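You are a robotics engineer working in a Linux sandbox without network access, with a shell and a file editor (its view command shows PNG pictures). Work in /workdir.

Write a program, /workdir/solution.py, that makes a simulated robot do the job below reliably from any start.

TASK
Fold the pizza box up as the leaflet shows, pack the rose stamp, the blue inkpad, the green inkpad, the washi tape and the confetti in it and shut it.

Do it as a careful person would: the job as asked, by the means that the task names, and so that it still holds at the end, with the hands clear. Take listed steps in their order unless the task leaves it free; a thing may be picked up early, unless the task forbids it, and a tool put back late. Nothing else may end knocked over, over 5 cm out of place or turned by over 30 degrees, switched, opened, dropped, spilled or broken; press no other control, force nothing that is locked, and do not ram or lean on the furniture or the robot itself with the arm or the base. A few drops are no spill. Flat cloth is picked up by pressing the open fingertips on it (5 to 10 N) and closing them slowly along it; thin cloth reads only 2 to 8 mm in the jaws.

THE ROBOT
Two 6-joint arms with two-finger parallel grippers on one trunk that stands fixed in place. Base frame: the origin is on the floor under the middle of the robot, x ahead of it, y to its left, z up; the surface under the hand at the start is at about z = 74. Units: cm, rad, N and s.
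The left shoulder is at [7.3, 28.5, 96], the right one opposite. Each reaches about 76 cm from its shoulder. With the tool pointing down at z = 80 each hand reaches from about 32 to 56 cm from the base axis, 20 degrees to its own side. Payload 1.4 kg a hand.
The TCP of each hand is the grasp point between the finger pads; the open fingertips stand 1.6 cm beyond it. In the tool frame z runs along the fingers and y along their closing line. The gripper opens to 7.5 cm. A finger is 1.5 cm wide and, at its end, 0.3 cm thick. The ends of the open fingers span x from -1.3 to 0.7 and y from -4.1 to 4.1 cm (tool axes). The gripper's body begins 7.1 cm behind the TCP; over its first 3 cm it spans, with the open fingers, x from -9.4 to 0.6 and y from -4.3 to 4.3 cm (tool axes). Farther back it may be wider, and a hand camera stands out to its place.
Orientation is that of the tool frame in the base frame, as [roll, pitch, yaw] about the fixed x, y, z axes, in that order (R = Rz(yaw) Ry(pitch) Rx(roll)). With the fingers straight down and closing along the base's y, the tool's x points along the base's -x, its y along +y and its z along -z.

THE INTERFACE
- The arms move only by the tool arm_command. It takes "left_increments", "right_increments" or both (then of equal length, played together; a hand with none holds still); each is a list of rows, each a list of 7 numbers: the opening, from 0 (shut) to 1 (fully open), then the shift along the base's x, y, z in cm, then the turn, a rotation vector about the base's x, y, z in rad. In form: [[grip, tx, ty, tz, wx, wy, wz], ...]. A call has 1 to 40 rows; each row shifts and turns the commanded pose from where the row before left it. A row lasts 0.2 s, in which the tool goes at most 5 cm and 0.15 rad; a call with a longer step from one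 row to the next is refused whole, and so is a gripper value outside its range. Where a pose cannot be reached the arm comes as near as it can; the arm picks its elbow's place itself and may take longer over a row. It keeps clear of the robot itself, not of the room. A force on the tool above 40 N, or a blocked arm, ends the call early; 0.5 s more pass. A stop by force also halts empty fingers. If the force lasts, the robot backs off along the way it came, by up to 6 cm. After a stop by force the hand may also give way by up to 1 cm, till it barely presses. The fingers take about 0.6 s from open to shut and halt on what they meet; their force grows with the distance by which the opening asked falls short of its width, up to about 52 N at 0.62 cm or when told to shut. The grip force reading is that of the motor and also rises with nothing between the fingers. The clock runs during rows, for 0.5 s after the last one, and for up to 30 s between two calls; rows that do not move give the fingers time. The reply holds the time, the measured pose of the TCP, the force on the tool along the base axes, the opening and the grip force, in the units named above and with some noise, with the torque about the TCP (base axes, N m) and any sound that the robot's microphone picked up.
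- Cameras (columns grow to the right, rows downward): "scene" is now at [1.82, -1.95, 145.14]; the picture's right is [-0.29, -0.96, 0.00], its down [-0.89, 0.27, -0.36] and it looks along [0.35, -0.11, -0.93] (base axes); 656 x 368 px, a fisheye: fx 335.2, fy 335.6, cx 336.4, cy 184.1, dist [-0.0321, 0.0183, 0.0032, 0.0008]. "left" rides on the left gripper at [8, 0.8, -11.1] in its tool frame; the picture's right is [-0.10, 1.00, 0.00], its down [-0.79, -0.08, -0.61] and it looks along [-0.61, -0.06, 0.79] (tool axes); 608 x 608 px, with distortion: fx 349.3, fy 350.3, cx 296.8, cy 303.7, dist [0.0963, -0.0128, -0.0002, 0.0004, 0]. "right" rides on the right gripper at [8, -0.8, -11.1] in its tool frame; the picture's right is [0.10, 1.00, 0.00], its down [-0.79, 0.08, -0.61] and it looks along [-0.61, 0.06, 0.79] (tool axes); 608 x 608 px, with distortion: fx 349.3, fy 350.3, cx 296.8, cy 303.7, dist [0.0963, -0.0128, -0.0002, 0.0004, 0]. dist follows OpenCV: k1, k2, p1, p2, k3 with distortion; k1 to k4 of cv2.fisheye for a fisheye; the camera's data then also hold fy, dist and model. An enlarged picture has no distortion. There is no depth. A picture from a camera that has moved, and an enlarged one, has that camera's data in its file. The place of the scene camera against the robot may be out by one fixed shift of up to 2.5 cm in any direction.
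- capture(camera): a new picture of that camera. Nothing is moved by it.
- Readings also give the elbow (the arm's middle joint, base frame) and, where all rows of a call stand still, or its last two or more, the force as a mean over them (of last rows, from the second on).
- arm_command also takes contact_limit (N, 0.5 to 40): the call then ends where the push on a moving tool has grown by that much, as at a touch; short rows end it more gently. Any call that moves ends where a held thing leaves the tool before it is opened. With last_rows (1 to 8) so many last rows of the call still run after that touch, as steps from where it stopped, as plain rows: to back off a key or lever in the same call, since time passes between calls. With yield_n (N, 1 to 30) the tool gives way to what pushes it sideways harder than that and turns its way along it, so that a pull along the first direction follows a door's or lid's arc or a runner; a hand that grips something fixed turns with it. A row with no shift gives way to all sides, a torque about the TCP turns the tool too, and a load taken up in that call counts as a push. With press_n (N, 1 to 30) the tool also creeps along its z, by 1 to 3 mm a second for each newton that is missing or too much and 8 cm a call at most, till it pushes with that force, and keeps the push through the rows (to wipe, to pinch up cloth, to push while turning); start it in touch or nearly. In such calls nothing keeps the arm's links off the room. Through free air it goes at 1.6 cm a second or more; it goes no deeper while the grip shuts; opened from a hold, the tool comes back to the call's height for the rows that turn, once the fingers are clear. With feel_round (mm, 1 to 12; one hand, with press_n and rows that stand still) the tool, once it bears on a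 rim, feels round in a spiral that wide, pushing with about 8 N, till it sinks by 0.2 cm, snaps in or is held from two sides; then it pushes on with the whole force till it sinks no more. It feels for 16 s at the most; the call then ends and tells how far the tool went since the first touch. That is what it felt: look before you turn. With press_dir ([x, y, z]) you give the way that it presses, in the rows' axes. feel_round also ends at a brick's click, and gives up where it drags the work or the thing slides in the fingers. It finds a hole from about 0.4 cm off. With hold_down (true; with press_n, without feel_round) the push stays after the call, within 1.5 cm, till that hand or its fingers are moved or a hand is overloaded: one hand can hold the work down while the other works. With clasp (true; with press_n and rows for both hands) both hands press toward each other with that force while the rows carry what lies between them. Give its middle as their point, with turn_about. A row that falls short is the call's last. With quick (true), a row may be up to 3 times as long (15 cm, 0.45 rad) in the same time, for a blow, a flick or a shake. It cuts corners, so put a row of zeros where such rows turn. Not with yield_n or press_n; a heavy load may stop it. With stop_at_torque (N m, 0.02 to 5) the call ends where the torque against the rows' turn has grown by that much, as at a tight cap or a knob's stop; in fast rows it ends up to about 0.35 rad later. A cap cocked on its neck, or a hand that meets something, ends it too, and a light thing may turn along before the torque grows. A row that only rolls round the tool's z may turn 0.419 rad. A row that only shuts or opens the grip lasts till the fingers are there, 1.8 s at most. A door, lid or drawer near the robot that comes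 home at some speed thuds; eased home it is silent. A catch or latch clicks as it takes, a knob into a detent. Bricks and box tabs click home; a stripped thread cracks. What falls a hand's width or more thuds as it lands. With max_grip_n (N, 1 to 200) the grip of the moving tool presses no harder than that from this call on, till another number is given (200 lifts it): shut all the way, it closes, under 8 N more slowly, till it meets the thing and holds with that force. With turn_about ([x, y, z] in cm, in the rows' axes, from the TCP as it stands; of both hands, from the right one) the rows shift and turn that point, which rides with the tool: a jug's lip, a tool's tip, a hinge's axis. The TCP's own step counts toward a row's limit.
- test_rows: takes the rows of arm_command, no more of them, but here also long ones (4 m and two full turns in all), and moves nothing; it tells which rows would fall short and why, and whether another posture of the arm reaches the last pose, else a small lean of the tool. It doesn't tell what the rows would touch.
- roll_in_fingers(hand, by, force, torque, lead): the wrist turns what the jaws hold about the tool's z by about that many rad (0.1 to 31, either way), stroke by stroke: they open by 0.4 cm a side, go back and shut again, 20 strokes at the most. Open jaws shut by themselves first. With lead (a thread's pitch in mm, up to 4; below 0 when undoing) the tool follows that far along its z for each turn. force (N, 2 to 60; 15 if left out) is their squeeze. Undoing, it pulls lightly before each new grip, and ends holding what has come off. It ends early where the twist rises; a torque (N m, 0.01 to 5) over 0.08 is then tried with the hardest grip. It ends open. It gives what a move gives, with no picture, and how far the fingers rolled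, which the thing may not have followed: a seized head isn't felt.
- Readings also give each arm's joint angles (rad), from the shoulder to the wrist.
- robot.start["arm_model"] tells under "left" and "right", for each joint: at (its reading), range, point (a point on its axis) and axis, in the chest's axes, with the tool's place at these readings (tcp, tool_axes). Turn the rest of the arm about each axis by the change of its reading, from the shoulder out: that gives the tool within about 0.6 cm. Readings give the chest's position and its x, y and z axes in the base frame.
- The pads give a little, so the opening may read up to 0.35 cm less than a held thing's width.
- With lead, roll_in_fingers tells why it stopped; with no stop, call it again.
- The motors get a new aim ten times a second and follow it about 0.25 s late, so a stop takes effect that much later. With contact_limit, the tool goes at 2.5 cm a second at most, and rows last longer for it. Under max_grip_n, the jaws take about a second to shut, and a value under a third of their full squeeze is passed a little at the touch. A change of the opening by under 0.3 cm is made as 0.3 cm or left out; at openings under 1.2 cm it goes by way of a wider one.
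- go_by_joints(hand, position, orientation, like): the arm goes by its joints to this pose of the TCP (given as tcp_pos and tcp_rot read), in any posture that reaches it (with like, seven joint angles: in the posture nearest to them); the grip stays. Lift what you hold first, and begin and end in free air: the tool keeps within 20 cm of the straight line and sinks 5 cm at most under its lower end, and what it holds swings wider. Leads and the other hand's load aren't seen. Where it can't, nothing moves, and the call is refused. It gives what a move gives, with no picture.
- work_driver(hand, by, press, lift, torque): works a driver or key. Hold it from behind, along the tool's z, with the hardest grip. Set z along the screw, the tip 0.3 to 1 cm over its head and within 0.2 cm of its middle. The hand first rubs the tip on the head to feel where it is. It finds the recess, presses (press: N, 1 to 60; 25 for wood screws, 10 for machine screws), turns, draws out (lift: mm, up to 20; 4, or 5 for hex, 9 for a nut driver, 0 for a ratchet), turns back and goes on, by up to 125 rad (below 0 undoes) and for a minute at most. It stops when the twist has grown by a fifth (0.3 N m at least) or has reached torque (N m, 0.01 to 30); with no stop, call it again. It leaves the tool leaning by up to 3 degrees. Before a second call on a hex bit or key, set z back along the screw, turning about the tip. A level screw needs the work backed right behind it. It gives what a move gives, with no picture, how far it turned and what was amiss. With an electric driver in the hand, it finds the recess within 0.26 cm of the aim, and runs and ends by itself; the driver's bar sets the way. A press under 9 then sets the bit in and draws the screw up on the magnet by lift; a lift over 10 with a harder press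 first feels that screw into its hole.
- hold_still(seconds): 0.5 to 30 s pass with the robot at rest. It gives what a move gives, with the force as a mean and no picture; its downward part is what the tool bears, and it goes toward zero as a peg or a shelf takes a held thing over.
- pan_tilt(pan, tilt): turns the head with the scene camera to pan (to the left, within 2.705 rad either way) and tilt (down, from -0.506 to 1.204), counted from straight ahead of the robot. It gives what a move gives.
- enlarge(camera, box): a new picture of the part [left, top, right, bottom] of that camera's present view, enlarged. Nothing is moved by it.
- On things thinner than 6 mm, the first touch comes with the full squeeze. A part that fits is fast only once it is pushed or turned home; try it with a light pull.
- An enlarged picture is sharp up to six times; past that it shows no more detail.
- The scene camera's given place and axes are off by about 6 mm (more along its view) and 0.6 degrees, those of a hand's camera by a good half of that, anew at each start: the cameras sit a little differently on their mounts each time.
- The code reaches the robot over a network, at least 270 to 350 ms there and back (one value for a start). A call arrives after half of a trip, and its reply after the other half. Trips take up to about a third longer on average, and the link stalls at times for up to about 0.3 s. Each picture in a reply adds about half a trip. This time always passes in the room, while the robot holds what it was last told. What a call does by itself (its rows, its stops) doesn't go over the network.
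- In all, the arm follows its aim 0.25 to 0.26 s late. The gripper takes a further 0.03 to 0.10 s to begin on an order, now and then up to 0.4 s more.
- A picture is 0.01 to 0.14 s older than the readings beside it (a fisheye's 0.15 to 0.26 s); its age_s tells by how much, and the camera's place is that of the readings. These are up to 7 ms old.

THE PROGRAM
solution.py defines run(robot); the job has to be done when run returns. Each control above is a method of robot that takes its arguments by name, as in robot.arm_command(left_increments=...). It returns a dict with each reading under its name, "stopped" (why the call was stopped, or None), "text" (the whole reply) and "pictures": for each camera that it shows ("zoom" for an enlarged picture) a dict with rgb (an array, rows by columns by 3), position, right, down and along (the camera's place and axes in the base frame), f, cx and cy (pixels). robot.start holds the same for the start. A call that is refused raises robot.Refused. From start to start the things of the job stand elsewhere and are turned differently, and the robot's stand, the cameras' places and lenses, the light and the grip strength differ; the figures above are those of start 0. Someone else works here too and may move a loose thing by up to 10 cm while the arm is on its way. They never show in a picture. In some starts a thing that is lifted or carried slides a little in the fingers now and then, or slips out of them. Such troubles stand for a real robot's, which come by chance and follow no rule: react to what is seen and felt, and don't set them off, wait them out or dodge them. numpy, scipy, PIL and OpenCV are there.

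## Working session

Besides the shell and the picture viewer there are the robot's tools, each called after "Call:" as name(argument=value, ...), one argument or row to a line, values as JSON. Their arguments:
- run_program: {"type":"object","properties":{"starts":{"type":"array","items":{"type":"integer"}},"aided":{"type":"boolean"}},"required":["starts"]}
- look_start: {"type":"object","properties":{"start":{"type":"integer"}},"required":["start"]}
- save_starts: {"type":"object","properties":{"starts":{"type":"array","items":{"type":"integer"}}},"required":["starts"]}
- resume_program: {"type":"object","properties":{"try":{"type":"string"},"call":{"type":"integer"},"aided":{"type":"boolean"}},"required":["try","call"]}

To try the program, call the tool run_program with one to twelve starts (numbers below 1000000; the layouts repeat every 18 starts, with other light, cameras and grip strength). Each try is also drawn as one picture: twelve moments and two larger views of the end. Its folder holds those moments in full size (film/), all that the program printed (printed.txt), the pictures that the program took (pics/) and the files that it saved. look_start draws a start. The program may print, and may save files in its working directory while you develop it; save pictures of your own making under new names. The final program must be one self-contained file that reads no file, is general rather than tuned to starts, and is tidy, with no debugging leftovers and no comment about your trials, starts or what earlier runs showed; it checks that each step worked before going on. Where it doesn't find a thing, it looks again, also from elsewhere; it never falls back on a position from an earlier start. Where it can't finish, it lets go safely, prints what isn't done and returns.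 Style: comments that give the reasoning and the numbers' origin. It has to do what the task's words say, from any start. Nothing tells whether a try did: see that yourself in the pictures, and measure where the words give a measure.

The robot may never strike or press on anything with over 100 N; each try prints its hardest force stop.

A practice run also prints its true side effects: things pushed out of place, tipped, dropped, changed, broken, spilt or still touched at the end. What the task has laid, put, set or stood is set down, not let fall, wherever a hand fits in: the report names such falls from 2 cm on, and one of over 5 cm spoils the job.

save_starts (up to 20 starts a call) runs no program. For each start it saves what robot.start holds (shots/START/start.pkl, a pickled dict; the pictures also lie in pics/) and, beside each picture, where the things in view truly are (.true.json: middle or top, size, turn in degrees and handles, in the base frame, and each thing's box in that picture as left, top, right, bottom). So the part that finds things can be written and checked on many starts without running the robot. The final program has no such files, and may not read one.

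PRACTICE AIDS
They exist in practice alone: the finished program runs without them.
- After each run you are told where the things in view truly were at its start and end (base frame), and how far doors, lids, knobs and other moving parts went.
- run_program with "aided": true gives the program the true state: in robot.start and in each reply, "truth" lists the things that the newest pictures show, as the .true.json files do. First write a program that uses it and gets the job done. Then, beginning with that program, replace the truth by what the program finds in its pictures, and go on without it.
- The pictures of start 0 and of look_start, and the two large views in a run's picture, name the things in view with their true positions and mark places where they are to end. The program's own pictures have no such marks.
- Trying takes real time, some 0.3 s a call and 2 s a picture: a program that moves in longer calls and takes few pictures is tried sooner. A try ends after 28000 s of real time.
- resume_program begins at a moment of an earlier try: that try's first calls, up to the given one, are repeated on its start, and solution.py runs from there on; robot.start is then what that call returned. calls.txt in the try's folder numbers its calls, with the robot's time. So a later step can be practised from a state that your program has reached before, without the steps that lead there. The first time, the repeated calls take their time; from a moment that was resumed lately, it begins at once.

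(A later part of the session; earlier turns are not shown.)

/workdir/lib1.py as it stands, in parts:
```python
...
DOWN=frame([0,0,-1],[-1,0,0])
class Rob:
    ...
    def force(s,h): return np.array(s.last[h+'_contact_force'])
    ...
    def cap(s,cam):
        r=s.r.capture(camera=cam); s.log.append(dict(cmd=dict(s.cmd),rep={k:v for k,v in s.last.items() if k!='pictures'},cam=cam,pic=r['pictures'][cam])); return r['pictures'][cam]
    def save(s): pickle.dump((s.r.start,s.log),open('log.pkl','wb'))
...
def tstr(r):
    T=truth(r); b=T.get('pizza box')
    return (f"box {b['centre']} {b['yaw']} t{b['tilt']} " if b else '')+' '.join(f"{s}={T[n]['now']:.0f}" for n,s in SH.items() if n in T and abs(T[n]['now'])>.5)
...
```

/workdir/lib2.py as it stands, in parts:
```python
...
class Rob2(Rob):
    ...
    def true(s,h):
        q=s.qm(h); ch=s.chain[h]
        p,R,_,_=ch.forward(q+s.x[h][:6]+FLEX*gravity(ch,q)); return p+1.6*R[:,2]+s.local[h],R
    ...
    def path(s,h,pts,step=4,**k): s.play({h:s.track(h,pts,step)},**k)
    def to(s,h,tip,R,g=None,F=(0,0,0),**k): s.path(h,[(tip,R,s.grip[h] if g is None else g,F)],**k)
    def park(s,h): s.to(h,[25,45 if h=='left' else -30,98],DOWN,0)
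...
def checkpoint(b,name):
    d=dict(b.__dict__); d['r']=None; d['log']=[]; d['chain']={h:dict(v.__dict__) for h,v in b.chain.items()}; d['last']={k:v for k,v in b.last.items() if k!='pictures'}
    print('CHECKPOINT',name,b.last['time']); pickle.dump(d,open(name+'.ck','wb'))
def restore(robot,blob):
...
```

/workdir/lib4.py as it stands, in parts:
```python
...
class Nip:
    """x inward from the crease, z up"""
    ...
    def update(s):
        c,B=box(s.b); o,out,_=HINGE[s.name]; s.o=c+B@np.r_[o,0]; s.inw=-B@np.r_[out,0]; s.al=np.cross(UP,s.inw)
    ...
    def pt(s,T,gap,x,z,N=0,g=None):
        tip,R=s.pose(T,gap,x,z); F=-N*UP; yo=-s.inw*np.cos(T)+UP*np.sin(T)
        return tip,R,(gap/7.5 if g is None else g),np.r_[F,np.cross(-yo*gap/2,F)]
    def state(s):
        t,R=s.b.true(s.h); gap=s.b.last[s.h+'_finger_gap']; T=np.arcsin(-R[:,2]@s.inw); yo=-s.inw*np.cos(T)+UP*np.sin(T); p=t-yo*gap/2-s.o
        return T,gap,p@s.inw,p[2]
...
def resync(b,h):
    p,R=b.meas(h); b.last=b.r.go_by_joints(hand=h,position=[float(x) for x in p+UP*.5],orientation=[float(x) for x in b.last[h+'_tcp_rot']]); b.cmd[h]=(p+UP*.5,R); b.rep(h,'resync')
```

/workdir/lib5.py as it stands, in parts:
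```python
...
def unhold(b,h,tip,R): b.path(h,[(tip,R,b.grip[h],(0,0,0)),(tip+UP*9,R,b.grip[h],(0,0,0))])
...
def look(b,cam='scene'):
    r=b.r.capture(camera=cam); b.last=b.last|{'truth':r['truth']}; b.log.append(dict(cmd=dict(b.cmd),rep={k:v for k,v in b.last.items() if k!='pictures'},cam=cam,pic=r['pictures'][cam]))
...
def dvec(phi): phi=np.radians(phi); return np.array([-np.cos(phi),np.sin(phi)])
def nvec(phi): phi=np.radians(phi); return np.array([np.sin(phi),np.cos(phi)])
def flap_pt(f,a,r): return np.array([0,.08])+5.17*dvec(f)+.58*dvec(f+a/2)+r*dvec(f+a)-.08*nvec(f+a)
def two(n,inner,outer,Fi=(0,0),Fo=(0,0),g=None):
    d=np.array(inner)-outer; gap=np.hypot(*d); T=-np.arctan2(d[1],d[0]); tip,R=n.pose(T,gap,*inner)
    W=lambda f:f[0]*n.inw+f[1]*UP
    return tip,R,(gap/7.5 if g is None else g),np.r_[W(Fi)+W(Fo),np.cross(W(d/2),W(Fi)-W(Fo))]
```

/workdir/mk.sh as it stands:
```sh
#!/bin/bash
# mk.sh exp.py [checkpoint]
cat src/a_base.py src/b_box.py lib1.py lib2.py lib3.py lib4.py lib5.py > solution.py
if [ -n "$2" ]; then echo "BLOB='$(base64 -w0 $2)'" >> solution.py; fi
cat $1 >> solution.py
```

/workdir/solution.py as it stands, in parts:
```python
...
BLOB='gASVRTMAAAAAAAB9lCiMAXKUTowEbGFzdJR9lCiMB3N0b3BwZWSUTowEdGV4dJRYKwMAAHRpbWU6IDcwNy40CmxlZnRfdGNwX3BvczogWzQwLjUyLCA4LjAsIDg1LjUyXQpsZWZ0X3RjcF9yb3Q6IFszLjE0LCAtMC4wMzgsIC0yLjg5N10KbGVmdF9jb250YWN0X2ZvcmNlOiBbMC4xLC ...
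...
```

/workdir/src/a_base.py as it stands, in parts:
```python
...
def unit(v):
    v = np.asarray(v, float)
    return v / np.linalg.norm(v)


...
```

Call:
resume_program(
  try="019_start16",
  call=266,
  aided=true,
)

```text
start 16: the program ran to its end; ended at 783 s after 46 calls; force stops 0; side effects: none; picture: runs/028_start16/film.png
truly, at the start (base frame, cm): pizza box middle [42.8, 14.5, 74.1], turned 0.0 degrees; rose stamp middle [49.5, -10.6, 75.4], turned -85.0 degrees; blue inkpad middle [56.7, -10.4, 75.3], turned -94.0 degrees; green inkpad middle [56.7, -17.6, 75.3], turned -86.0 degrees; washi tape middle [49.5, -17.7, 75.3], turned -90.0 degrees; confetti middle [42.3, -14.0, 75.4], turned -90.0 degrees; pizza box left front ear middle [32.2, 4.8, 74.1], turned to -0.0 degrees (shut 90.0, open 0.0); pizza box left side middle [32.1, 14.5, 74.1], turned to -0.0 degrees (shut 90.0, open 0.0); pizza box front wall middle [42.8, 4.8, 74.1], turned to -0.0 degrees (shut 90.0, open 0.0); pizza box wall top middle [42.8, 2.0, 74.1], turned to -0.0 degrees (shut 90.0, open 0.0); pizza box inner wall middle [42.8, -0.8, 74.1], turned to -0.0 degrees (shut 90.0, open 0.0); pizza box left back ear middle [32.2, 24.1, 74.1], turned to 0.0 degrees (shut 90.0, open 0.0); pizza box back wall middle [42.8, 24.1, 74.1], turned to -0.0 degrees (shut 90.0, open 0.0); pizza box right front ear middle [53.5, 4.8, 74.1], turned to -0.0 degrees (shut 90.0, open 0.0); pizza box right side middle [53.6, 14.5, 74.1], turned to -0.0 degrees (shut 90.0, open 0.0); pizza box left lid wing middle [33.2, 33.7, 74.1], turned to 0.0 degrees (shut 90.0, open 0.0)
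truly, at the end (base frame, cm): pizza box middle [36.4, 15.6, 74.1], turned 1.0 degrees; rose stamp middle [49.5, -10.6, 75.4], turned -85.0 degrees; pizza box inside top [36.4, 15.7, 74.2], turned 1.0 degrees; blue inkpad middle [56.7, -10.4, 75.3], turned -94.0 degrees; green inkpad middle [56.7, -17.6, 75.3], turned -86.0 degrees; washi tape middle [49.5, -17.7, 75.3], turned -90.0 degrees; confetti middle [42.3, -14.0, 75.4], turned -90.0 degrees; pizza box left lid wing middle [26.3, 34.5, 74.2], turned to 1.0 degrees (shut 90.0, open 0.0); pizza box left back ear middle [29.9, 23.1, 77.4], turned to 70.6 degrees (shut 90.0, open 0.0); pizza box lid middle [36.0, 34.4, 74.1], turned to -0.0 degrees (shut 90.0, open 0.0); pizza box lid flap middle [35.8, 43.2, 74.1], turned to 0.0 degrees (shut 90.0, open 0.0); pizza box back wall middle [36.2, 25.2, 74.1], turned to 0.0 degrees (shut 90.0, open 0.0); pizza box right back ear middle [41.9, 23.4, 76.9], turned to 70.2 degrees (shut 90.0, open 0.0); pizza box right lid wing middle [45.7, 35.0, 74.1], turned to 0.6 degrees (shut 90.0, open 0.0); pizza box left side middle [27.5, 15.4, 76.6], turned to 72.7 degrees (shut 90.0, open 0.0); pizza box right side middle [44.7, 15.8, 76.7], turned to 85.6 degrees (shut 90.0, open 0.0)
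truly, parts that move: pizza box left front ear turns from 90 (shut) to 0 (open) degrees: -0 at the start, -0 to 135.7 on the way, 78 at the end; pizza box left side turns from 90 (shut) to 0 (open) degrees: -0 at the start, -0 to 91.8 on the way, 72.7 at the end; pizza box front wall turns from 90 (shut) to 0 (open) degrees: -0 at the start, -0 to 91.8 on the way, 49 at the end; pizza box wall top turns from 90 (shut) to 0 (open) degrees: -0 at the start, -0.1 to 90.1 on the way, 53.8 at the end; pizza box inner wall turns from 90 (shut) to 0 (open) degrees: -0 at the start, -0 to 15.9 on the way, 4.6 at the end; pizza box left back ear turns from 90 (shut) to 0 (open) degrees: 0 at the start, 0 to 70.7 on the way, 70.6 at the end; pizza box back wall turns from 90 (shut) to 0 (open) degrees: -0 at the start, -0 to 0.1 on the way, 0 at the end; pizza box right front ear turns from 90 (shut) to 0 (open) degrees: -0 at the start, -0 to 120 on the way, 83.7 at the end
 2 [16.2, 15.0, 13.9] [36.4, 15.2, 74.1]
back: T -7.6 gap 3.06 xo -12.48 zo 0.19 Fin 2.0 Fz -0.6 G 0 [1.0, 0.4, 0.6] [36.4, 15.2, 74.1]
edge: T -9.5 gap 3.12 xo -10.61 zo 0.19 Fin -6.0 Fz 4.5 G 3 [0.8, 0.4, 0.5] [36.4, 15.2, 74.1]
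(3, 15, 0.7, -15, (4, 0)): T -14.5 gap 3.09 xo -10.61 zo 1.10 Fin -2.1 Fz -1.1 G 2 [4.9, 1.3, 1.0] [36.4, 15.2, 74.1]
(10, 32, 0.8, -20, (4, 0)): T -18.6 gap 3.12 xo -9.94 zo 3.47 Fin -7.4 Fz 0.9 G 3 [10.2, 9.9, 9.3] [36.4, 15.2, 74.1]
(20, 42, 1.2, -25, (3, 0)): T -23.7 gap 3.09 xo -8.14 zo 5.43 Fin -1.8 Fz 0.8 G 2 [11.0, 30.9, 15.2] [36.4, 15.2, 74.1]
(32, 48, 1.6, -25, (3, 0)): T -25.9 gap 3.09 xo -4.99 zo 7.04 Fin -1.4 Fz -0.1 G 0 [21.5, 55.8, 14.5] [36.4, 15.2, 74.1]
(45, 50, 1.8, -25, (3, 0)): T -26.5 gap 3.06 xo -3.00 zo 8.03 Fin -0.0 Fz -0.7 G 1 [35.8, 58.9, 13.4] [36.4, 15.2, 74.1]
  off: T -55 gap 0.00 x -12.46 z 2.56 Fz 2 G 39 box [36.4, 15.2, 74.1] 1.0 t0 LS=73 RS=82 LFE=73 LBE=71 RBE=70 FW=11 WT=25 IW=1
CHECKPOINT off 748.9
  2: T -58 gap 0.00 x -6.07 z 5.69 Fz 1 G 39 box [36.4, 15.2, 74.1] 1.0 t0 LS=73 LFE=73 RFE=74 LBE=71 RBE=70 FW=29 WT=36 IW=4
  3: T -59 gap 0.00 x 1.36 z 8.69 Fz 0 G 39 box [36.4, 15.2, 74.1] 1.0 t0 LS=68 LFE=83 RFE=85 LBE=71 RBE=70 FW=72 WT=52 IW=9
CHECKPOINT swept 754.8
  open: T -63 gap 4.98 x 2.64 z 11.40 Fz 6 G 0 box [36.4, 15.2, 74.1] 1.0 t0 LS=71 LFE=86 RFE=80 LBE=71 RBE=70 FW=59 WT=75 IW=14
  w55: T -62 gap 4.50 x 3.97 z 10.75 Fz 7 G 0 box [36.4, 15.2, 74.1] 1.0 t0 LS=72 LFE=103 RFE=95 LBE=71 RBE=70 FW=71 WT=75 IW=13
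  w75: T -45 gap 4.53 x 5.92 z 9.59 Fz 5 G 0 box [36.4, 15.2, 74.1] 1.0 t0 LS=76 LFE=118 RFE=106 LBE=71 RBE=70 FW=80 WT=76 IW=12
  w100: T -31 gap 3.90 x 6.71 z 8.00 Fz 7 G 0 box [36.4, 15.2, 74.1] 1.0 t0 LS=80 LFE=127 RFE=114 LBE=71 RBE=70 FW=86 WT=76 IW=12
  w125: T -23 gap 3.27 x 6.83 z 7.02 Fz 7 G 0 box [36.4, 15.2, 74.1] 1.0 t0 LS=83 LFE=134 RFE=119 LBE=71 RBE=70 FW=90 WT=76 IW=11
  w150: T -17 gap 2.25 x 6.15 z 6.31 Fz 7 G 0 box [36.4, 15.2, 74.1] 1.0 t0 LS=84 RS=86 LFE=136 RFE=120 LBE=71 FW=92 WT=75 IW=11
  w170: T -16 gap 1.32 x 5.37 z 6.03 Fz 7 G 0 box [36.4, 15.2, 74.1] 1.0 t0 LS=85 RS=86 LFE=136 RFE=120 LBE=71 FW=92 WT=75 IW=12
  shut: T -7 gap 0.00 x 3.06 z 5.16 Fz 6 G 6 box [36.4, 15.2, 74.1] 1.0 t0 LS=92 RS=89 LFE=122 RFE=89 LBE=71 FW=82 WT=90 IW=12
  free: T -17 gap 3.99 x 1.24 z 7.99 Fz 0 G 1 box [36.4, 15.2, 74.1] 1.0 t0 LS=73 LFE=78 RFE=83 LBE=71 RBE=70 FW=43 WT=68 IW=6
box [36.4, 15.6, 74.1] 1.0 t0 LS=73 RS=86 LBE=71 RBE=70 LW=1 RW=1
CHECKPOINT front 782.6
```

```bash
cd /workdir; head -12 runs/028_start16/printed.txt | cut -c1-200; ls runs/028_start16/pics | tail -14
```

```text
hold left t 713.1 p [34.03 17.01 75.76] err [ 1.76 -2.55  3.42] rerr [-8.16 -1.58  1.47] F [ 1.8 -0.9 20.1] gap 0.0
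front wall [(np.float64(0.15705716369575956), 1), (np.float64(779.7850549752052), -1)]
edge: T -9.1 gap 3.12 xo -10.64 zo 0.16 Fin -9.9 Fz 3.7 G 4 [-0.0, -0.1, 0.0] [36.4, 15.2, 74.1]
back: T -7.3 gap 3.06 xo -12.74 zo 0.19 Fin -0.9 Fz -0.6 G 0 [-0.0, 0.5, 0.6] [36.4, 15.2, 74.1]
edge: T -9.2 gap 3.12 xo -10.62 zo 0.16 Fin -8.1 Fz 3.3 G 3 [-0.0, 0.5, 0.5] [36.4, 15.2, 74.1]
top: T -0.6 gap 3.09 xo -9.06 zo 5.30 Fin -9.7 Fz 1.8 G 2 [16.2, 15.0, 13.9] [36.4, 15.2, 74.1]
back: T -7.6 gap 3.06 xo -12.48 zo 0.19 Fin 2.0 Fz -0.6 G 0 [1.0, 0.4, 0.6] [36.4, 15.2, 74.1]
edge: T -9.5 gap 3.12 xo -10.61 zo 0.19 Fin -6.0 Fz 4.5 G 3 [0.8, 0.4, 0.5] [36.4, 15.2, 74.1]
(3, 15, 0.7, -15, (4, 0)): T -14.5 gap 3.09 xo -10.61 zo 1.10 Fin -2.1 Fz -1.1 G 2 [4.9, 1.3, 1.0] [36.4, 15.2, 74.1]
(10, 32, 0.8, -20, (4, 0)): T -18.6 gap 3.12 xo -9.94 zo 3.47 Fin -7.4 Fz 0.9 G 3 [10.2, 9.9, 9.3] [36.4, 15.2, 74.1]
(20, 42, 1.2, -25, (3, 0)): T -23.7 gap 3.09 xo -8.14 zo 5.43 Fin -1.8 Fz 0.8 G 2 [11.0, 30.9, 15.2] [36.4, 15.2, 74.1]
(32, 48, 1.6, -25, (3, 0)): T -25.9 gap 3.09 xo -4.99 zo 7.04 Fin -1.4 Fz -0.1 G 0 [21.5, 55.8, 14.5] [36.4, 15.2, 74.1]
351_right.json
351_right.png
353_right.json
353_right.png
355_right.json
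355_right.png
357_right.json
357_right.png
359_right.json
359_right.png
361_right.json
361_right.png
368_scene.json
368_scene.png
```

```bash
cd /workdir; grep -n " 748.9" runs/028_start16/calls.txt; cat > e14.py <<'EOF'
def run(robot):
    b=restore(robot,BLOB); n=Nip(b,'right','front wall',side=1); r=np.radians
    def say(tag):
        T,gap,x,z=n.state(); F=b.force('right')
        print(f'{tag}: T {np.degrees(T):.0f} gap {gap:.2f} in {x:.2f} {z:.2f} out {x-gap*np.cos(T):.2f} {z+gap*np.sin(T):.2f} F {F@n.inw:.0f} {F[2]:.0f} G {b.last["right_finger_force"]:.0f}',tstr(b.last)[4:])
    def U(f,a,rr,T,gap,F=1.5):
        i=flap_pt(f,a,rr)-.3*nvec(90+T)*0; d=np.array([np.cos(r(T)),-np.sin(r(T))]); i=i-.3*d
        return two(n,i,i-max(gap,.01)*d,F*nvec(f+a))
    b.path('right',[U(11,26,2.4,-58,1,0),U(30,28,2.5,-60,3),U(50,28,2.8,-62,5)],step=1.5); say('50')
    b.path('right',[U(70,28,3.1,-62,5,2),U(90,28,3.3,-62,5,3)],step=1.5); say('90'); b.cap('right')
    for f,a,rr,z in [(91,55,3.3,3.8),(91,75,3.3,3.8),(91,100,3.3,3.6),(91,125,3.2,3.0),(91,150,3.1,2.5),(91,170,3,2.2)]:
        b.path('right',[two(n,flap_pt(f,a,rr),np.array([-.08,z]),2*nvec(f+a),(1+a/40,0))],step=1.5,hold=1); say(f'w{a}'); b.cap('right')
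    b.path('right',[two(n,(.66,2.2),np.array([-.08,2.2]),g=0)],hold=4,kw=dict(max_grip_n=40)); say('shut')
    b.path('right',[n.pt(0,4,2.3,2.2)],hold=2); b.path('right',[n.pt(-.3,4,1.3,8)]); say('free')
    t,R=b.true('left'); unhold(b,'left',t,R); b.to('left',[30,35,92],DOWN); b.park('right'); look(b); print(tstr(b.last))
    checkpoint(b,'front'); b.save()
EOF
./mk.sh e14.py runs/028_start16/off.ck
```

```text
287:287 748.9 s arm_command
```

Call:
resume_program(
  try="028_start16",
  call=288,
  aided=true,
)

```text
start 16: the program ran to its end; ended at 781 s after 22 calls; force stops 0; side effects: none; picture: runs/029_start16/film.png
truly, at the start (base frame, cm): pizza box middle [42.8, 14.5, 74.1], turned 0.0 degrees; rose stamp middle [49.5, -10.6, 75.4], turned -85.0 degrees; blue inkpad middle [56.7, -10.4, 75.3], turned -94.0 degrees; green inkpad middle [56.7, -17.6, 75.3], turned -86.0 degrees; washi tape middle [49.5, -17.7, 75.3], turned -90.0 degrees; confetti middle [42.3, -14.0, 75.4], turned -90.0 degrees; pizza box left front ear middle [32.2, 4.8, 74.1], turned to -0.0 degrees (shut 90.0, open 0.0); pizza box left side middle [32.1, 14.5, 74.1], turned to -0.0 degrees (shut 90.0, open 0.0); pizza box front wall middle [42.8, 4.8, 74.1], turned to -0.0 degrees (shut 90.0, open 0.0); pizza box wall top middle [42.8, 2.0, 74.1], turned to -0.0 degrees (shut 90.0, open 0.0); pizza box inner wall middle [42.8, -0.8, 74.1], turned to -0.0 degrees (shut 90.0, open 0.0); pizza box left back ear middle [32.2, 24.1, 74.1], turned to 0.0 degrees (shut 90.0, open 0.0); pizza box back wall middle [42.8, 24.1, 74.1], turned to -0.0 degrees (shut 90.0, open 0.0); pizza box right front ear middle [53.5, 4.8, 74.1], turned to -0.0 degrees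 (shut 90.0, open 0.0); pizza box right side middle [53.6, 14.5, 74.1], turned to -0.0 degrees (shut 90.0, open 0.0); pizza box left lid wing middle [33.2, 33.7, 74.1], turned to 0.0 degrees (shut 90.0, open 0.0)
truly, at the end (base frame, cm): pizza box middle [36.5, 15.9, 74.1], turned 2.0 degrees; rose stamp middle [49.5, -10.6, 75.4], turned -85.0 degrees; pizza box inside top [36.5, 16.1, 74.3], turned 2.0 degrees; blue inkpad middle [56.7, -10.4, 75.3], turned -94.0 degrees; green inkpad middle [56.7, -17.6, 75.3], turned -86.0 degrees; washi tape middle [49.5, -17.7, 75.3], turned -90.0 degrees; confetti middle [42.3, -14.0, 75.4], turned -90.0 degrees; pizza box left back ear middle [29.7, 23.5, 77.5], turned to 70.5 degrees (shut 90.0, open 0.0); pizza box left lid wing middle [26.3, 34.8, 74.2], turned to 1.0 degrees (shut 90.0, open 0.0); pizza box lid middle [36.0, 34.8, 74.1], turned to 0.0 degrees (shut 90.0, open 0.0); pizza box lid flap middle [35.7, 43.5, 74.1], turned to 0.0 degrees (shut 90.0, open 0.0); pizza box back wall middle [36.2, 25.6, 74.1], turned to -0.0 degrees (shut 90.0, open 0.0); pizza box right back ear middle [42.6, 23.9, 77.3], turned to 70.1 degrees (shut 90.0, open 0.0); pizza box right lid wing middle [45.6, 35.4, 74.1], turned to 0.6 degrees (shut 90.0, open 0.0); pizza box left side middle [27.4, 15.7, 76.5], turned to 68.1 degrees (shut 90.0, open 0.0); pizza box right side middle [45.4, 16.2, 76.6], turned to 73.1 degrees (shut 90.0, open 0.0)
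truly, parts that move: pizza box left front ear turns from 90 (shut) to 0 (open) degrees: -0 at the start, -0 to 156.7 on the way, 91.5 at the end; pizza box left side turns from 90 (shut) to 0 (open) degrees: -0 at the start, -0 to 77.2 on the way, 68.1 at the end; pizza box front wall turns from 90 (shut) to 0 (open) degrees: -0 at the start, -0 to 109.4 on the way, 87.6 at the end; pizza box wall top turns from 90 (shut) to 0 (open) degrees: -0 at the start, -0.1 to 58.9 on the way, 33.1 at the end; pizza box inner wall turns from 90 (shut) to 0 (open) degrees: -0 at the start, -0 to 15.8 on the way, 5 at the end; pizza box left back ear turns from 90 (shut) to 0 (open) degrees: 0 at the start, 0 to 70.7 on the way, 70.5 at the end; pizza box back wall turns from 90 (shut) to 0 (open) degrees: -0 at the start, -0 to 0.2 on the way, -0 at the end; pizza box right front ear turns from 90 (shut) to 0 (open) degrees: -0 at the start, -0 to 156.8 on the way, 93.8 at the end
front wall [(np.float64(80.55779307905993), 1)]
50: T -61 gap 4.98 in -4.55 6.39 out -6.94 2.01 F -2 -0 G 0 [36.4, 15.2, 74.1] 1.0 t0 LS=73 LFE=73 RFE=75 LBE=71 RBE=70 FW=37 WT=46 IW=6
90: T -61 gap 5.01 in 1.40 8.48 out -1.00 4.08 F -3 2 G 1 [36.4, 15.2, 74.1] 1.0 t0 LS=68 LFE=87 RFE=87 LBE=71 RBE=70 FW=79 WT=44 IW=7
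w55: T -51 gap 4.98 in 3.14 7.58 out 0.04 3.68 F -4 0 G 0 [36.4, 15.2, 74.1] 1.0 t0 LS=71 LFE=111 RFE=111 LBE=71 RBE=70 FW=94 WT=44 IW=6
w75: T -38 gap 4.68 in 3.99 7.06 out 0.32 4.16 F -3 1 G 0 [36.4, 15.3, 74.1] 1.0 t0 LS=73 LFE=121 RFE=125 LBE=71 RBE=70 FW=98 WT=48 IW=9
w100: T -23 gap 4.17 in 4.36 6.19 out 0.52 4.57 F -4 3 G 0 [36.4, 15.3, 74.1] 1.0 t0 LS=77 LFE=137 RFE=137 LBE=71 RBE=70 FW=102 WT=51 IW=14
w125: T -15 gap 3.39 in 4.16 5.97 out 0.89 5.07 F -5 7 G 0 [36.4, 15.3, 74.1] 1.0 t0 LS=77 LFE=141 RFE=141 LBE=71 RBE=70 FW=103 WT=51 IW=16
w150: T -10 gap 2.25 in 3.67 5.80 out 1.45 5.41 F -5 6 G 0 [36.4, 15.3, 74.1] 1.0 t0 LS=77 LFE=148 RFE=148 LBE=71 RBE=70 FW=106 WT=49 IW=15
w170: T -12 gap 1.26 in 3.53 5.72 out 2.30 5.45 F -2 8 G 0 [36.4, 15.3, 74.1] 1.0 t0 LS=76 LFE=153 RFE=153 LBE=71 RBE=70 FW=108 WT=51 IW=9
shut: T -7 gap 0.03 in 2.85 5.63 out 2.82 5.62 F -0 8 G 1 [36.4, 15.3, 74.1] 1.0 t0 LS=75 LFE=152 RFE=152 LBE=71 RBE=70 FW=107 WT=52 IW=9
free: T -16 gap 4.05 in 0.92 7.76 out -2.97 6.62 F 5 -1 G 0 [36.4, 15.3, 74.1] 1.0 t0 LS=68 LFE=98 RFE=96 LBE=71 RBE=70 FW=89 WT=33 IW=5
box [36.5, 15.9, 74.1] 2.0 t0 LS=68 RS=73 LBE=70 RBE=70 LW=1 RW=1
CHECKPOINT front 780.1
```

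```bash
cd /workdir; python3 - <<'EOF'
s=open('e14.py').read()
a=s.index("    b.path('right',[U(11,26"); z=s.index("    b.path('right',[n.pt(0,4,2.3,2.2)]")
s=s[:a]+'''    b.path('right',[U(11,26,2.6,-58,1,0),U(30,24,2.9,-60,3,0),U(50,24,3.2,-62,5,.5)],step=1.5); say('50')
    b.path('right',[U(70,26,3.4,-62,5,1),U(82,30,3.5,-62,5,1)],step=1.5); say('82'); b.cap('right')
    def W(f,a,rr,z,cl=.5):
        i=flap_pt(f,a,rr); o=np.array([0,.08])+z*dvec(f)-(.08+cl)*nvec(f); d=unit(i-o)
        return two(n,i-.3*d*max(0,d@-nvec(f+a)*-1),o,1*nvec(f+a))
    for f,a,rr,z in [(82,55,3.4,3.8),(82,75,3.4,3.8),(82,100,3.3,3.6),(83,125,3.2,3.0),(85,150,3.1,2.5),(87,170,3,2.2)]:
        b.path('right',[W(f,a,rr,z,.5 if a<140 else .2)],step=1.5,hold=1); say(f'w{a}'); b.cap('right')
    b.path('right',[two(n,(.66,2.2),np.array([-.08,2.2]),g=0)],hold=4,kw=dict(max_grip_n=40)); say('shut')
'''+s[z:]
open('e14.py','w').write(s)
EOF
./mk.sh e14.py runs/028_start16/off.ck
```

```text
(no output)
```

Call:
resume_program(
  try="028_start16",
  call=288,
  aided=true,
)

```text
start 16: the program ran to its end; ended at 779 s after 22 calls; force stops 0; side effects: none; picture: runs/030_start16/film.png
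truly, at the start (base frame, cm): pizza box middle [42.8, 14.5, 74.1], turned 0.0 degrees; rose stamp middle [49.5, -10.6, 75.4], turned -85.0 degrees; blue inkpad middle [56.7, -10.4, 75.3], turned -94.0 degrees; green inkpad middle [56.7, -17.6, 75.3], turned -86.0 degrees; washi tape middle [49.5, -17.7, 75.3], turned -90.0 degrees; confetti middle [42.3, -14.0, 75.4], turned -90.0 degrees; pizza box left front ear middle [32.2, 4.8, 74.1], turned to -0.0 degrees (shut 90.0, open 0.0); pizza box left side middle [32.1, 14.5, 74.1], turned to -0.0 degrees (shut 90.0, open 0.0); pizza box front wall middle [42.8, 4.8, 74.1], turned to -0.0 degrees (shut 90.0, open 0.0); pizza box wall top middle [42.8, 2.0, 74.1], turned to -0.0 degrees (shut 90.0, open 0.0); pizza box inner wall middle [42.8, -0.8, 74.1], turned to -0.0 degrees (shut 90.0, open 0.0); pizza box left back ear middle [32.2, 24.1, 74.1], turned to 0.0 degrees (shut 90.0, open 0.0); pizza box back wall middle [42.8, 24.1, 74.1], turned to -0.0 degrees (shut 90.0, open 0.0); pizza box right front ear middle [53.5, 4.8, 74.1], turned to -0.0 degrees (shut 90.0, open 0.0); pizza box right side middle [53.6, 14.5, 74.1], turned to -0.0 degrees (shut 90.0, open 0.0); pizza box left lid wing middle [33.2, 33.7, 74.1], turned to 0.0 degrees (shut 90.0, open 0.0)
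truly, at the end (base frame, cm): pizza box middle [36.4, 16.4, 74.1], turned 1.0 degrees; rose stamp middle [49.5, -10.6, 75.4], turned -85.0 degrees; pizza box inside top [36.4, 16.5, 74.3], turned 1.0 degrees; blue inkpad middle [56.7, -10.4, 75.3], turned -94.0 degrees; green inkpad middle [56.7, -17.6, 75.3], turned -86.0 degrees; washi tape middle [49.5, -17.7, 75.3], turned -90.0 degrees; confetti middle [42.3, -14.0, 75.4], turned -90.0 degrees; pizza box left back ear middle [29.9, 23.9, 77.4], turned to 70.5 degrees (shut 90.0, open 0.0); pizza box left lid wing middle [26.3, 35.3, 74.2], turned to 1.0 degrees (shut 90.0, open 0.0); pizza box lid middle [36.0, 35.2, 74.1], turned to 0.0 degrees (shut 90.0, open 0.0); pizza box back wall middle [36.2, 26.0, 74.1], turned to -0.0 degrees (shut 90.0, open 0.0); pizza box lid flap middle [35.8, 44.0, 74.1], turned to 0.0 degrees (shut 90.0, open 0.0); pizza box right back ear middle [42.1, 24.2, 77.0], turned to 70.1 degrees (shut 90.0, open 0.0); pizza box right lid wing middle [45.7, 35.7, 74.1], turned to 0.7 degrees (shut 90.0, open 0.0); pizza box left side middle [27.5, 16.2, 76.6], turned to 72.6 degrees (shut 90.0, open 0.0); pizza box right side middle [44.9, 16.5, 76.7], turned to 82.5 degrees (shut 90.0, open 0.0)
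truly, parts that move: pizza box left front ear turns from 90 (shut) to 0 (open) degrees: -0 at the start, -0 to 121.5 on the way, 75.1 at the end; pizza box left side turns from 90 (shut) to 0 (open) degrees: -0 at the start, -0 to 82.8 on the way, 72.6 at the end; pizza box front wall turns from 90 (shut) to 0 (open) degrees: -0 at the start, -0 to 95.4 on the way, 82.7 at the end; pizza box wall top turns from 90 (shut) to 0 (open) degrees: -0 at the start, -0 to 67.4 on the way, 43.9 at the end; pizza box inner wall turns from 90 (shut) to 0 (open) degrees: -0 at the start, -0 to 14.5 on the way, 3.5 at the end; pizza box left back ear turns from 90 (shut) to 0 (open) degrees: 0 at the start, 0 to 70.6 on the way, 70.5 at the end; pizza box back wall turns from 90 (shut) to 0 (open) degrees: -0 at the start, -0 to 0.1 on the way, -0 at the end; pizza box right front ear turns from 90 (shut) to 0 (open) degrees: -0 at the start, -0 to 122.1 on the way, 88.3 at the end
front wall [(np.float64(80.55779307905993), 1)]
50: T -61 gap 5.04 in -5.09 6.63 out -7.54 2.22 F -1 1 G 0 [36.4, 15.2, 74.1] 1.0 t0 LS=73 LFE=73 RFE=74 LBE=71 RBE=70 FW=34 WT=44 IW=6
82: T -62 gap 5.07 in 0.14 8.97 out -2.22 4.48 F -3 2 G 1 [36.4, 15.2, 74.1] 1.0 t0 LS=69 LFE=79 RFE=82 LBE=71 RBE=70 FW=66 WT=48 IW=8
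w55: T -56 gap 5.37 in 1.74 8.39 out -1.25 3.94 F -2 1 G 1 [36.4, 15.2, 74.1] 1.0 t0 LS=68 RS=77 LFE=87 RFE=86 LBE=71 RBE=70 FW=76 WT=52 IW=9
w75: T -43 gap 5.07 in 2.90 7.62 out -0.80 4.16 F -1 2 G 1 [36.4, 15.2, 74.1] 1.0 t0 LS=70 RS=78 LFE=104 RFE=96 LBE=71 RBE=70 FW=86 WT=53 IW=10
w100: T -29 gap 4.50 in 3.47 6.94 out -0.47 4.77 F -1 4 G 1 [36.4, 15.3, 74.1] 1.0 t0 LS=73 RS=81 LFE=115 RFE=105 LBE=71 RBE=70 FW=92 WT=54 IW=11
w125: T -20 gap 3.78 in 3.29 6.45 out -0.26 5.14 F -2 6 G 1 [36.4, 15.3, 74.1] 1.0 t0 LS=76 RS=82 LFE=118 RFE=107 LBE=71 RBE=70 FW=93 WT=56 IW=14
w150: T -12 gap 2.52 in 2.52 5.92 out 0.05 5.40 F -4 8 G 0 [36.4, 15.3, 74.1] 1.0 t0 LS=80 RS=80 LFE=121 RFE=122 LBE=71 RBE=70 FW=95 WT=61 IW=12
w170: T -10 gap 1.44 in 1.97 5.82 out 0.55 5.57 F -4 10 G 1 [36.4, 15.3, 74.1] 1.0 t0 LS=81 RS=81 LFE=121 RFE=120 LBE=71 RBE=70 FW=95 WT=64 IW=10
shut: T -5 gap 0.00 in 1.90 5.76 out 1.90 5.76 F -2 8 G 5 [36.4, 15.3, 74.1] 1.0 t0 LS=82 RS=83 LFE=119 RFE=118 LBE=71 RBE=70 FW=93 WT=67 IW=11
free: T -16 gap 3.99 in 0.94 7.52 out -2.90 6.42 F 5 -0 G 0 [36.4, 15.3, 74.1] 1.0 t0 LS=77 RS=82 LFE=91 RFE=89 LBE=71 RBE=70 FW=85 WT=44 IW=5
box [36.4, 16.4, 74.1] 1.0 t0 LS=73 RS=82 LBE=70 RBE=70 LW=1 RW=1
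CHECKPOINT front 778.5
```

```bash
cd /workdir; ls runs/*/*.ck; grep -h CHECKPOINT runs/01[5678]_start16/printed.txt; for r in 017 018; do echo == $r; cut -c1-170 runs/${r}_start16/printed.txt | tail -42; sed -n '/^def run/,$p' runs/${r}_start16/solution.py; done
```

```text
runs/008_start16/cal.ck
runs/014_start16/sides.ck
runs/015_start16/sides.ck
runs/016_start16/sides.ck
runs/018_start16/backears.ck
runs/018_start16/ears.ck
runs/019_start16/ears.ck
runs/019_start16/lifted.ck
runs/019_start16/prefold.ck
runs/020_start16/front.ck
runs/020_start16/swept.ck
runs/021_start16/front.ck
runs/021_start16/swept.ck
runs/023_start16/front.ck
runs/023_start16/swept.ck
runs/024_start16/front.ck
runs/024_start16/off.ck
runs/024_start16/swept.ck
runs/026_start16/front.ck
runs/026_start16/off.ck
runs/026_start16/swept.ck
runs/028_start16/front.ck
runs/028_start16/off.ck
runs/028_start16/swept.ck
runs/029_start16/front.ck
runs/030_start16/front.ck
CHECKPOINT sides 395.5
CHECKPOINT sides 577.7
CHECKPOINT backears 641.6
CHECKPOINT ears 672.8
== 017
  tilt: T -15 gap 0.15 x -0.63 z 3.17 Fz 0 G 51 box [36.7, 15.0, 74.3] 0.0 t1 LS=74 RS=86 BW=-1 LW=1
  open: T -15 gap 3.96 x 1.06 z 3.60 Fz -1 G 0 box [36.6, 14.9, 74.1] 0.0 t0 LS=72 RS=86 LW=1
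  away: T -15 gap 3.96 x -0.27 z 8.33 Fz -2 G 0 box [36.6, 14.9, 74.1] 0.0 t0 LS=72 RS=86 LW=1
box [36.6, 14.9, 74.1] 0.0 t0 LS=72 RS=86 RFE=-7 RBE=-8 LW=1 RW=1
hold right t 602.5 p [36.39 -1.83 75.58] err [1.23 1.87 2.95] rerr [ 4.91 -1.69 -0.4 ] F [-0.1 -0.2 10.9] gap 0.0
box [36.6, 14.9, 74.1] 0.0 t0 LS=72 RS=86 RFE=-7 RBE=-8
 ear box [37.1, 14.8, 74.1] -1.0 t0 LS=127 LFE=-1 RFE=-7 LBE=1 LW=1
 free box [37.2, 14.8, 74.1] -1.0 t0 LS=74 LFE=-1 RFE=-7 LBE=3 LW=1
numpy/linalg/_linalg.py:2431: RuntimeWarning: invalid value encountered in 
  r = _umath_linalg.det(a, signature=signature)
Traceback (most recent call last):
  File "solution.py", line 517, in run
    ear(b,-1,1,130,[-1,-.3]); ear(b,1,1,130,[-.6,-1])
                              ~~~^^^^^^^^^^^^^^^^^^^^
  File "solution.py", line 505, in ear
    p=P(e0,1); b.path(h,[(p[0]+UP*5,)+p[1:],p]);
               ~~~~~~^^^^^^^^^^^^^^^^^^^^^^^^^^
  File "solution.py", line 293, in path
    def path(s,h,pts,step=4,**k): s.play({h:s.track(h,pts,step)},**k)
                                            ~~~~~~~^^^^^^^^^^^^
  File "solution.py", line 285, in track
    q=s.plan(h,tip,R,F,q0); n=1
  File "solution.py", line 255, in plan
    q,m=ch.inverse(tip-1.6*R[:,2],R,s.q(h) if q0 is None else q0)
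        ~~~~~~~~~~^^^^^^^^^^^^^^^^^^^^^^^^^^^^^^^^^^^^^^^^^^^^^^^
  File "solution.py", line 63, in inverse
    miss = np.r_[p - p0, 20 * turn_of(R @ R0.T)]
                              ~~~~~~~^^^^^^^^^^
  File "solution.py", line 22, in turn_of
    return Rotation.from_matrix(matrix).as_rotvec()
           ~~~~~~~~~~~~~~~~~~~~^^^^^^^^
  File "scipy/spatial/transform/_rotation.pyx", line 1159, in scipy.spatial.transform._rotation.Rotation.from_matrix
numpy.linalg.LinAlgError: SVD did not converge
def run(robot):
    b=restore(robot,BLOB); b.cap('left')
    n=Nip(b,'left','left side',side=1)
    n.pinch(ang(b,n.name),0); n.o=n.o+[-9,-3,0]; n.inw=np.array([1.,0,0]); n.al=np.cross(UP,n.inw)
    b.path('left',[n.P(90,0,.16,n.hh,g=0)],step=1.5); n.tilt(-15); n.release()
    c,B=box(b); b.to('left',c+[0,8,18],frame(-UP,[-1,0,0]),0); robot.pan_tilt(pan=.3,tilt=1.1); b.last=robot.capture(camera='scene')|{k:v for k,v in b.last.items() if k!='truth'}; print(tstr(b.last))
    b.local['right'][2]=-.3
    hp=hold(b,'right',0,-15,[0,-1],[-1,0]); print(tstr(b.last))
    ear(b,-1,1,130,[-1,-.3]); ear(b,1,1,130,[-.6,-1])
    checkpoint(b,'backears')
    ear(b,-1,-1,130,[-1,-.3]); ear(b,1,-1,130,[-1,-.3])
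    unhold(b,'right',*hp); b.park('right')
    c,B=box(b); b.to('left',c+[0,0,14],frame(-UP,[-1,0,0]),0); b.cap('left'); b.park('left'); b.cap('scene')
    checkpoint(b,'ears')
    b.save()
== 018
  pinched: T -0 gap 0.15 x 0.17 z 3.45 Fz -0 G 51 box [45.7, 19.0, 74.4] 7.0 t2 LS=88 RS=86 LW=1
  tilt: T -15 gap 0.15 x -0.70 z 3.09 Fz -1 G 51 box [36.6, 15.0, 74.3] 0.0 t1 LS=74 RS=86 BW=-1 LW=1
  open: T -15 gap 3.96 x 1.11 z 3.55 Fz -0 G 0 box [36.6, 15.0, 74.1] 0.0 t0 LS=72 RS=86 LW=1
  away: T -15 gap 3.96 x -0.29 z 8.30 Fz -4 G 0 box [36.6, 15.0, 74.1] 0.0 t0 LS=72 RS=86 LW=1
box [36.6, 15.0, 74.1] 0.0 t0 LS=72 RS=86 RFE=-7 RBE=-8 LW=1 RW=1
hold right t 603.8 p [36.3  -1.65 75.71] err [2.99 2.92 3.81] rerr [ 6.73 -5.67  0.09] F [-2.  -0.5 15.8] gap 7.47
box [36.6, 15.0, 74.1] 0.0 t0 LS=72 RS=86 RFE=-7 RBE=-8
left back ear [[0.46, 0.0, -1.0], [-29.01, 0.0, 1.0], [0.6, 12.0, -1.0], [-29.01, 12.0, 1.0], [0.66, 24.0, -1.0], [-29.01, 24.0, 1.0]] 0 -1
 pinch 0.15 box [36.6, 15.0, 74.1] 0.0 t0 LS=90 RFE=-7 LW=1
 rolled 0.15 box [36.6, 15.0, 74.1] 0.0 t0 LS=90 RS=86 RFE=-7 LBE=136
 free box [36.6, 15.0, 74.1] 0.0 t0 LS=72 RFE=-7 LBE=71 RBE=-8
right back ear [[-44.25, 0.0, -1.0], [0.7, 0.0, 1.0], [-44.25, 12.0, -1.0], [0.78, 12.0, 1.0], [-44.25, 24.0, -1.0], [0.78, 24.0, 1.0]] 0 1
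 pinch 0.15 box [36.6, 15.0, 74.1] 0.0 t0 RS=90 RFE=-7 RW=1
 rolled 0.15 box [36.6, 15.0, 74.1] 0.0 t0 RS=91 RFE=-7 LBE=71 RBE=136
 free box [36.6, 15.0, 74.2] 0.0 t0 RS=88 RFE=-7 LBE=71 RBE=70 FW=-1
CHECKPOINT backears 641.6
left front ear [[0.74, 0.0, -1.0], [-52.11, 0.0, 1.0], [0.74, 12.0, -1.0], [-52.11, 12.0, 1.0], [0.74, 24.0, -1.0], [-52.11, 24.0, 1.0]] 0 -1
NOTE ['left hand out of reach, approached as far as the arm can: row 6 (row 6: the arm would meet the other arm; short by 2.1 cm and 0.14 rad)']
NOTE ['left hand out of reach, approached as far as the arm can: row 1 (row 1: the arm would meet the other arm; short by 1.9 cm and 0.105 rad)']
NOTE ['left hand out of reach, approached as far as the arm can: row 1 (row 1: the arm would meet the other arm; short by 2.7 cm and 0.14 rad)']
 pinch 4.83 box [36.6, 15.0, 74.2] 0.0 t0 LS=72 RS=88 RFE=-7 RBE=70 FW=-1
NOTE ['left hand out of reach, approached as far as the arm can: row 1 (row 1: the arm would meet the other arm; short by 3.3 cm and 0.122 rad)']
 rolled 0.0 box [36.6, 15.0, 74.2] 0.0 t0 LS=72 RS=88 RFE=-7 RBE=70 FW=-1
NOTE ['left hand out of reach, approached as far as the arm can: row 16 (row 16: the arm would meet the other arm; short by 0.2 cm and 0.07 rad)', 'the left forearm leant
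NOTE ['left hand out of reach, approached as far as the arm can: row 1 (row 1: the arm would meet the other arm; short by 0.7 cm and 0.122 rad)', 'the left forearm leant 
NOTE ['left hand out of reach, approached as far as the arm can: row 2 (row 2: the arm would meet the other arm; short by 1.5 cm and 0.105 rad)', 'the left forearm leant 
 free box [36.6, 15.0, 74.2] 0.0 t0 LS=72 RS=88 RFE=-7 RBE=70 FW=-1
right front ear [[-27.62, 0.0, -1.0], [-0.4, 0.0, 1.0], [-27.62, 12.0, -1.0], [0.19, 12.0, 1.0], [-27.62, 24.0, -1.0], [0.4, 24.0, 1.0]] 12 1
NOTE ['left hand out of reach, approached as far as the arm can: row 1 (row 1: the arm would meet the other arm; short by 1.7 cm and 0.122 rad)', 'the left forearm leant 
NOTE ['left hand out of reach, approached as far as the arm can: row 1 (row 1: the arm would meet the other arm; short by 1.6 cm and 0.14 rad)', 'the left forearm leant o
NOTE ['left hand out of reach, approached as far as the arm can: row 1 (row 1: the arm would meet the other arm; short by 0.9 cm and 0.087 rad)', 'the left forearm leant 
 pinch 5.37 box [36.6, 15.0, 74.2] 0.0 t0 LS=72 RS=88 RFE=-7 LBE=71 FW=-1
NOTE ['left hand out of reach, approached as far as the arm can: row 2 (row 2: the arm would meet the other arm; short by 1.1 cm and 0.087 rad)', 'the left forearm leant 
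 rolled 0.0 box [36.6, 15.0, 74.2] 0.0 t0 LS=72 RS=88 RFE=-7 LBE=71 RBE=70 FW=-1
NOTE ['left hand out of reach, approached as far as the arm can: row 1 (row 1: the arm would meet the other arm; short by 0.9 cm and 0.14 rad)', 'the left forearm leant o
NOTE ['left hand out of reach, approached as far as the arm can: row 1 (row 1: the arm would meet the other arm; short by 3.7 cm and 0.035 rad)', 'the left forearm leant 
NOTE ['left hand out of reach, approached as far as the arm can: row 1 (row 1: the arm would meet the other arm; short by 3.1 cm and 0.017 rad)', 'the left forearm leant 
 free box [36.6, 14.9, 74.1] 0.0 t0 LS=72 RS=88 RFE=-7 LBE=71 RBE=70 FW=-1
NOTE ['right hand out of reach, approached as far as the arm can: row 1 (row 1: the arm would meet the other arm; short by 2.4 cm and 0.07 rad)', 'the right forearm leant
NOTE ['right hand out of reach, approached as far as the arm can: row 1 (row 1: the arm would meet the other arm; short by 3.8 cm and 0.14 rad)', 'the right forearm leant
NOTE ['the left forearm leant on something, up to 11 N']
CHECKPOINT ears 672.8
def run(robot):
    b=restore(robot,BLOB); b.cap('left')
    n=Nip(b,'left','left side',side=1)
    n.pinch(ang(b,n.name),0); n.o=n.o+[-9,-3,0]; n.inw=np.array([1.,0,0]); n.al=np.cross(UP,n.inw)
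    b.path('left',[n.P(90,0,.16,n.hh,g=0)],step=1.5); n.tilt(-15); n.release()
    c,B=box(b); b.to('left',c+[0,8,18],frame(-UP,[-1,0,0]),0); robot.pan_tilt(pan=.3,tilt=1.1); b.last=robot.capture(camera='scene')|{k:v for k,v in b.last.items() if k!='truth'}; print(tstr(b.last))
    b.local['right'][2]=-.3
    hp=hold(b,'right',0,-15,[0,-1],[0,-1],N=15,g=1); print(tstr(b.last))
    ear(b,-1,1,135); ear(b,1,1,135)
    checkpoint(b,'backears')
    ear(b,-1,-1,135); ear(b,1,-1,135)
    unhold(b,'right',*hp); b.park('right')
    c,B=box(b); b.to('left',c+[0,0,14],frame(-UP,[-1,0,0]),0); b.cap('left'); b.park('left'); b.cap('scene')
    checkpoint(b,'ears')
    b.save()
```

```bash
cd /workdir; awk '$2>590 && $2<606' runs/018_start16/calls.txt
cat >> lib5.py <<'EOF'
def flatten(n,a=5.2,N=14,rr=2.8,top=170,th0=72,G=30):
    b=n.b; h=n.h; r=np.radians
    def Q(th,rr,N):
        o=rr*dvec(th)-.08*nvec(th)+[0,.08]; d=np.array([a,.16])-o; gap=np.hypot(*d); T=-np.arctan2(d[1],d[0])
        return n.pt(T,gap,a,.16+.3*np.sin(T),N)
    T0=r(8)
    b.path(h,[n.pt(T0,7.4,a,7)],kw=dict(max_grip_n=G)); b.cap(h); n.update()
    b.path(h,[n.pt(T0,7.4,a,1.2)],step=2); b.path(h,[n.pt(T0,7.4,a,.2,4)],hold=1); b.local[h][2]-=n.state()[3]-.2
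    b.path(h,[n.pt(T0,7.4,a,.2,N)],hold=1); n.say('land')
    b.path(h,[n.pt(r(t),g,a,.25,N) for t,g in ((14,6.9),(20,6.3),(25,5.6))],hold=1); n.say('up')
    for th in (120,140,155,top):
        b.path(h,[Q(th,rr,N)],hold=2); n.say(str(th))
    b.path(h,[Q(th,rr,N) for th in (155,140,120)]+[n.pt(r(t),g,a,.25,N) for t,g in ((25,5.6),(15,6.8),(8,7.4))]); n.say('back')
    b.path(h,[n.pt(T0,7.4,a,1),n.pt(T0,7.4,a,7)]); n.say('free')
EOF
cat > e15.py <<'EOF'
def run(robot):
    b=restore(robot,BLOB); resync(b,'left'); resync(b,'right'); look(b)
    flatten(Nip(b,'left','left side')); flatten(Nip(b,'left','right side'))
    checkpoint(b,'sides'); b.save()
EOF
./mk.sh e15.py runs/016_start16/sides.ck
```

```text
216 590.9 s arm_command
217 594.7 s arm_command
218 596.1 s pan_tilt
219 596.5 s capture
220 600.6 s arm_command
221 602.3 s arm_command
222 603.8 s arm_command
```

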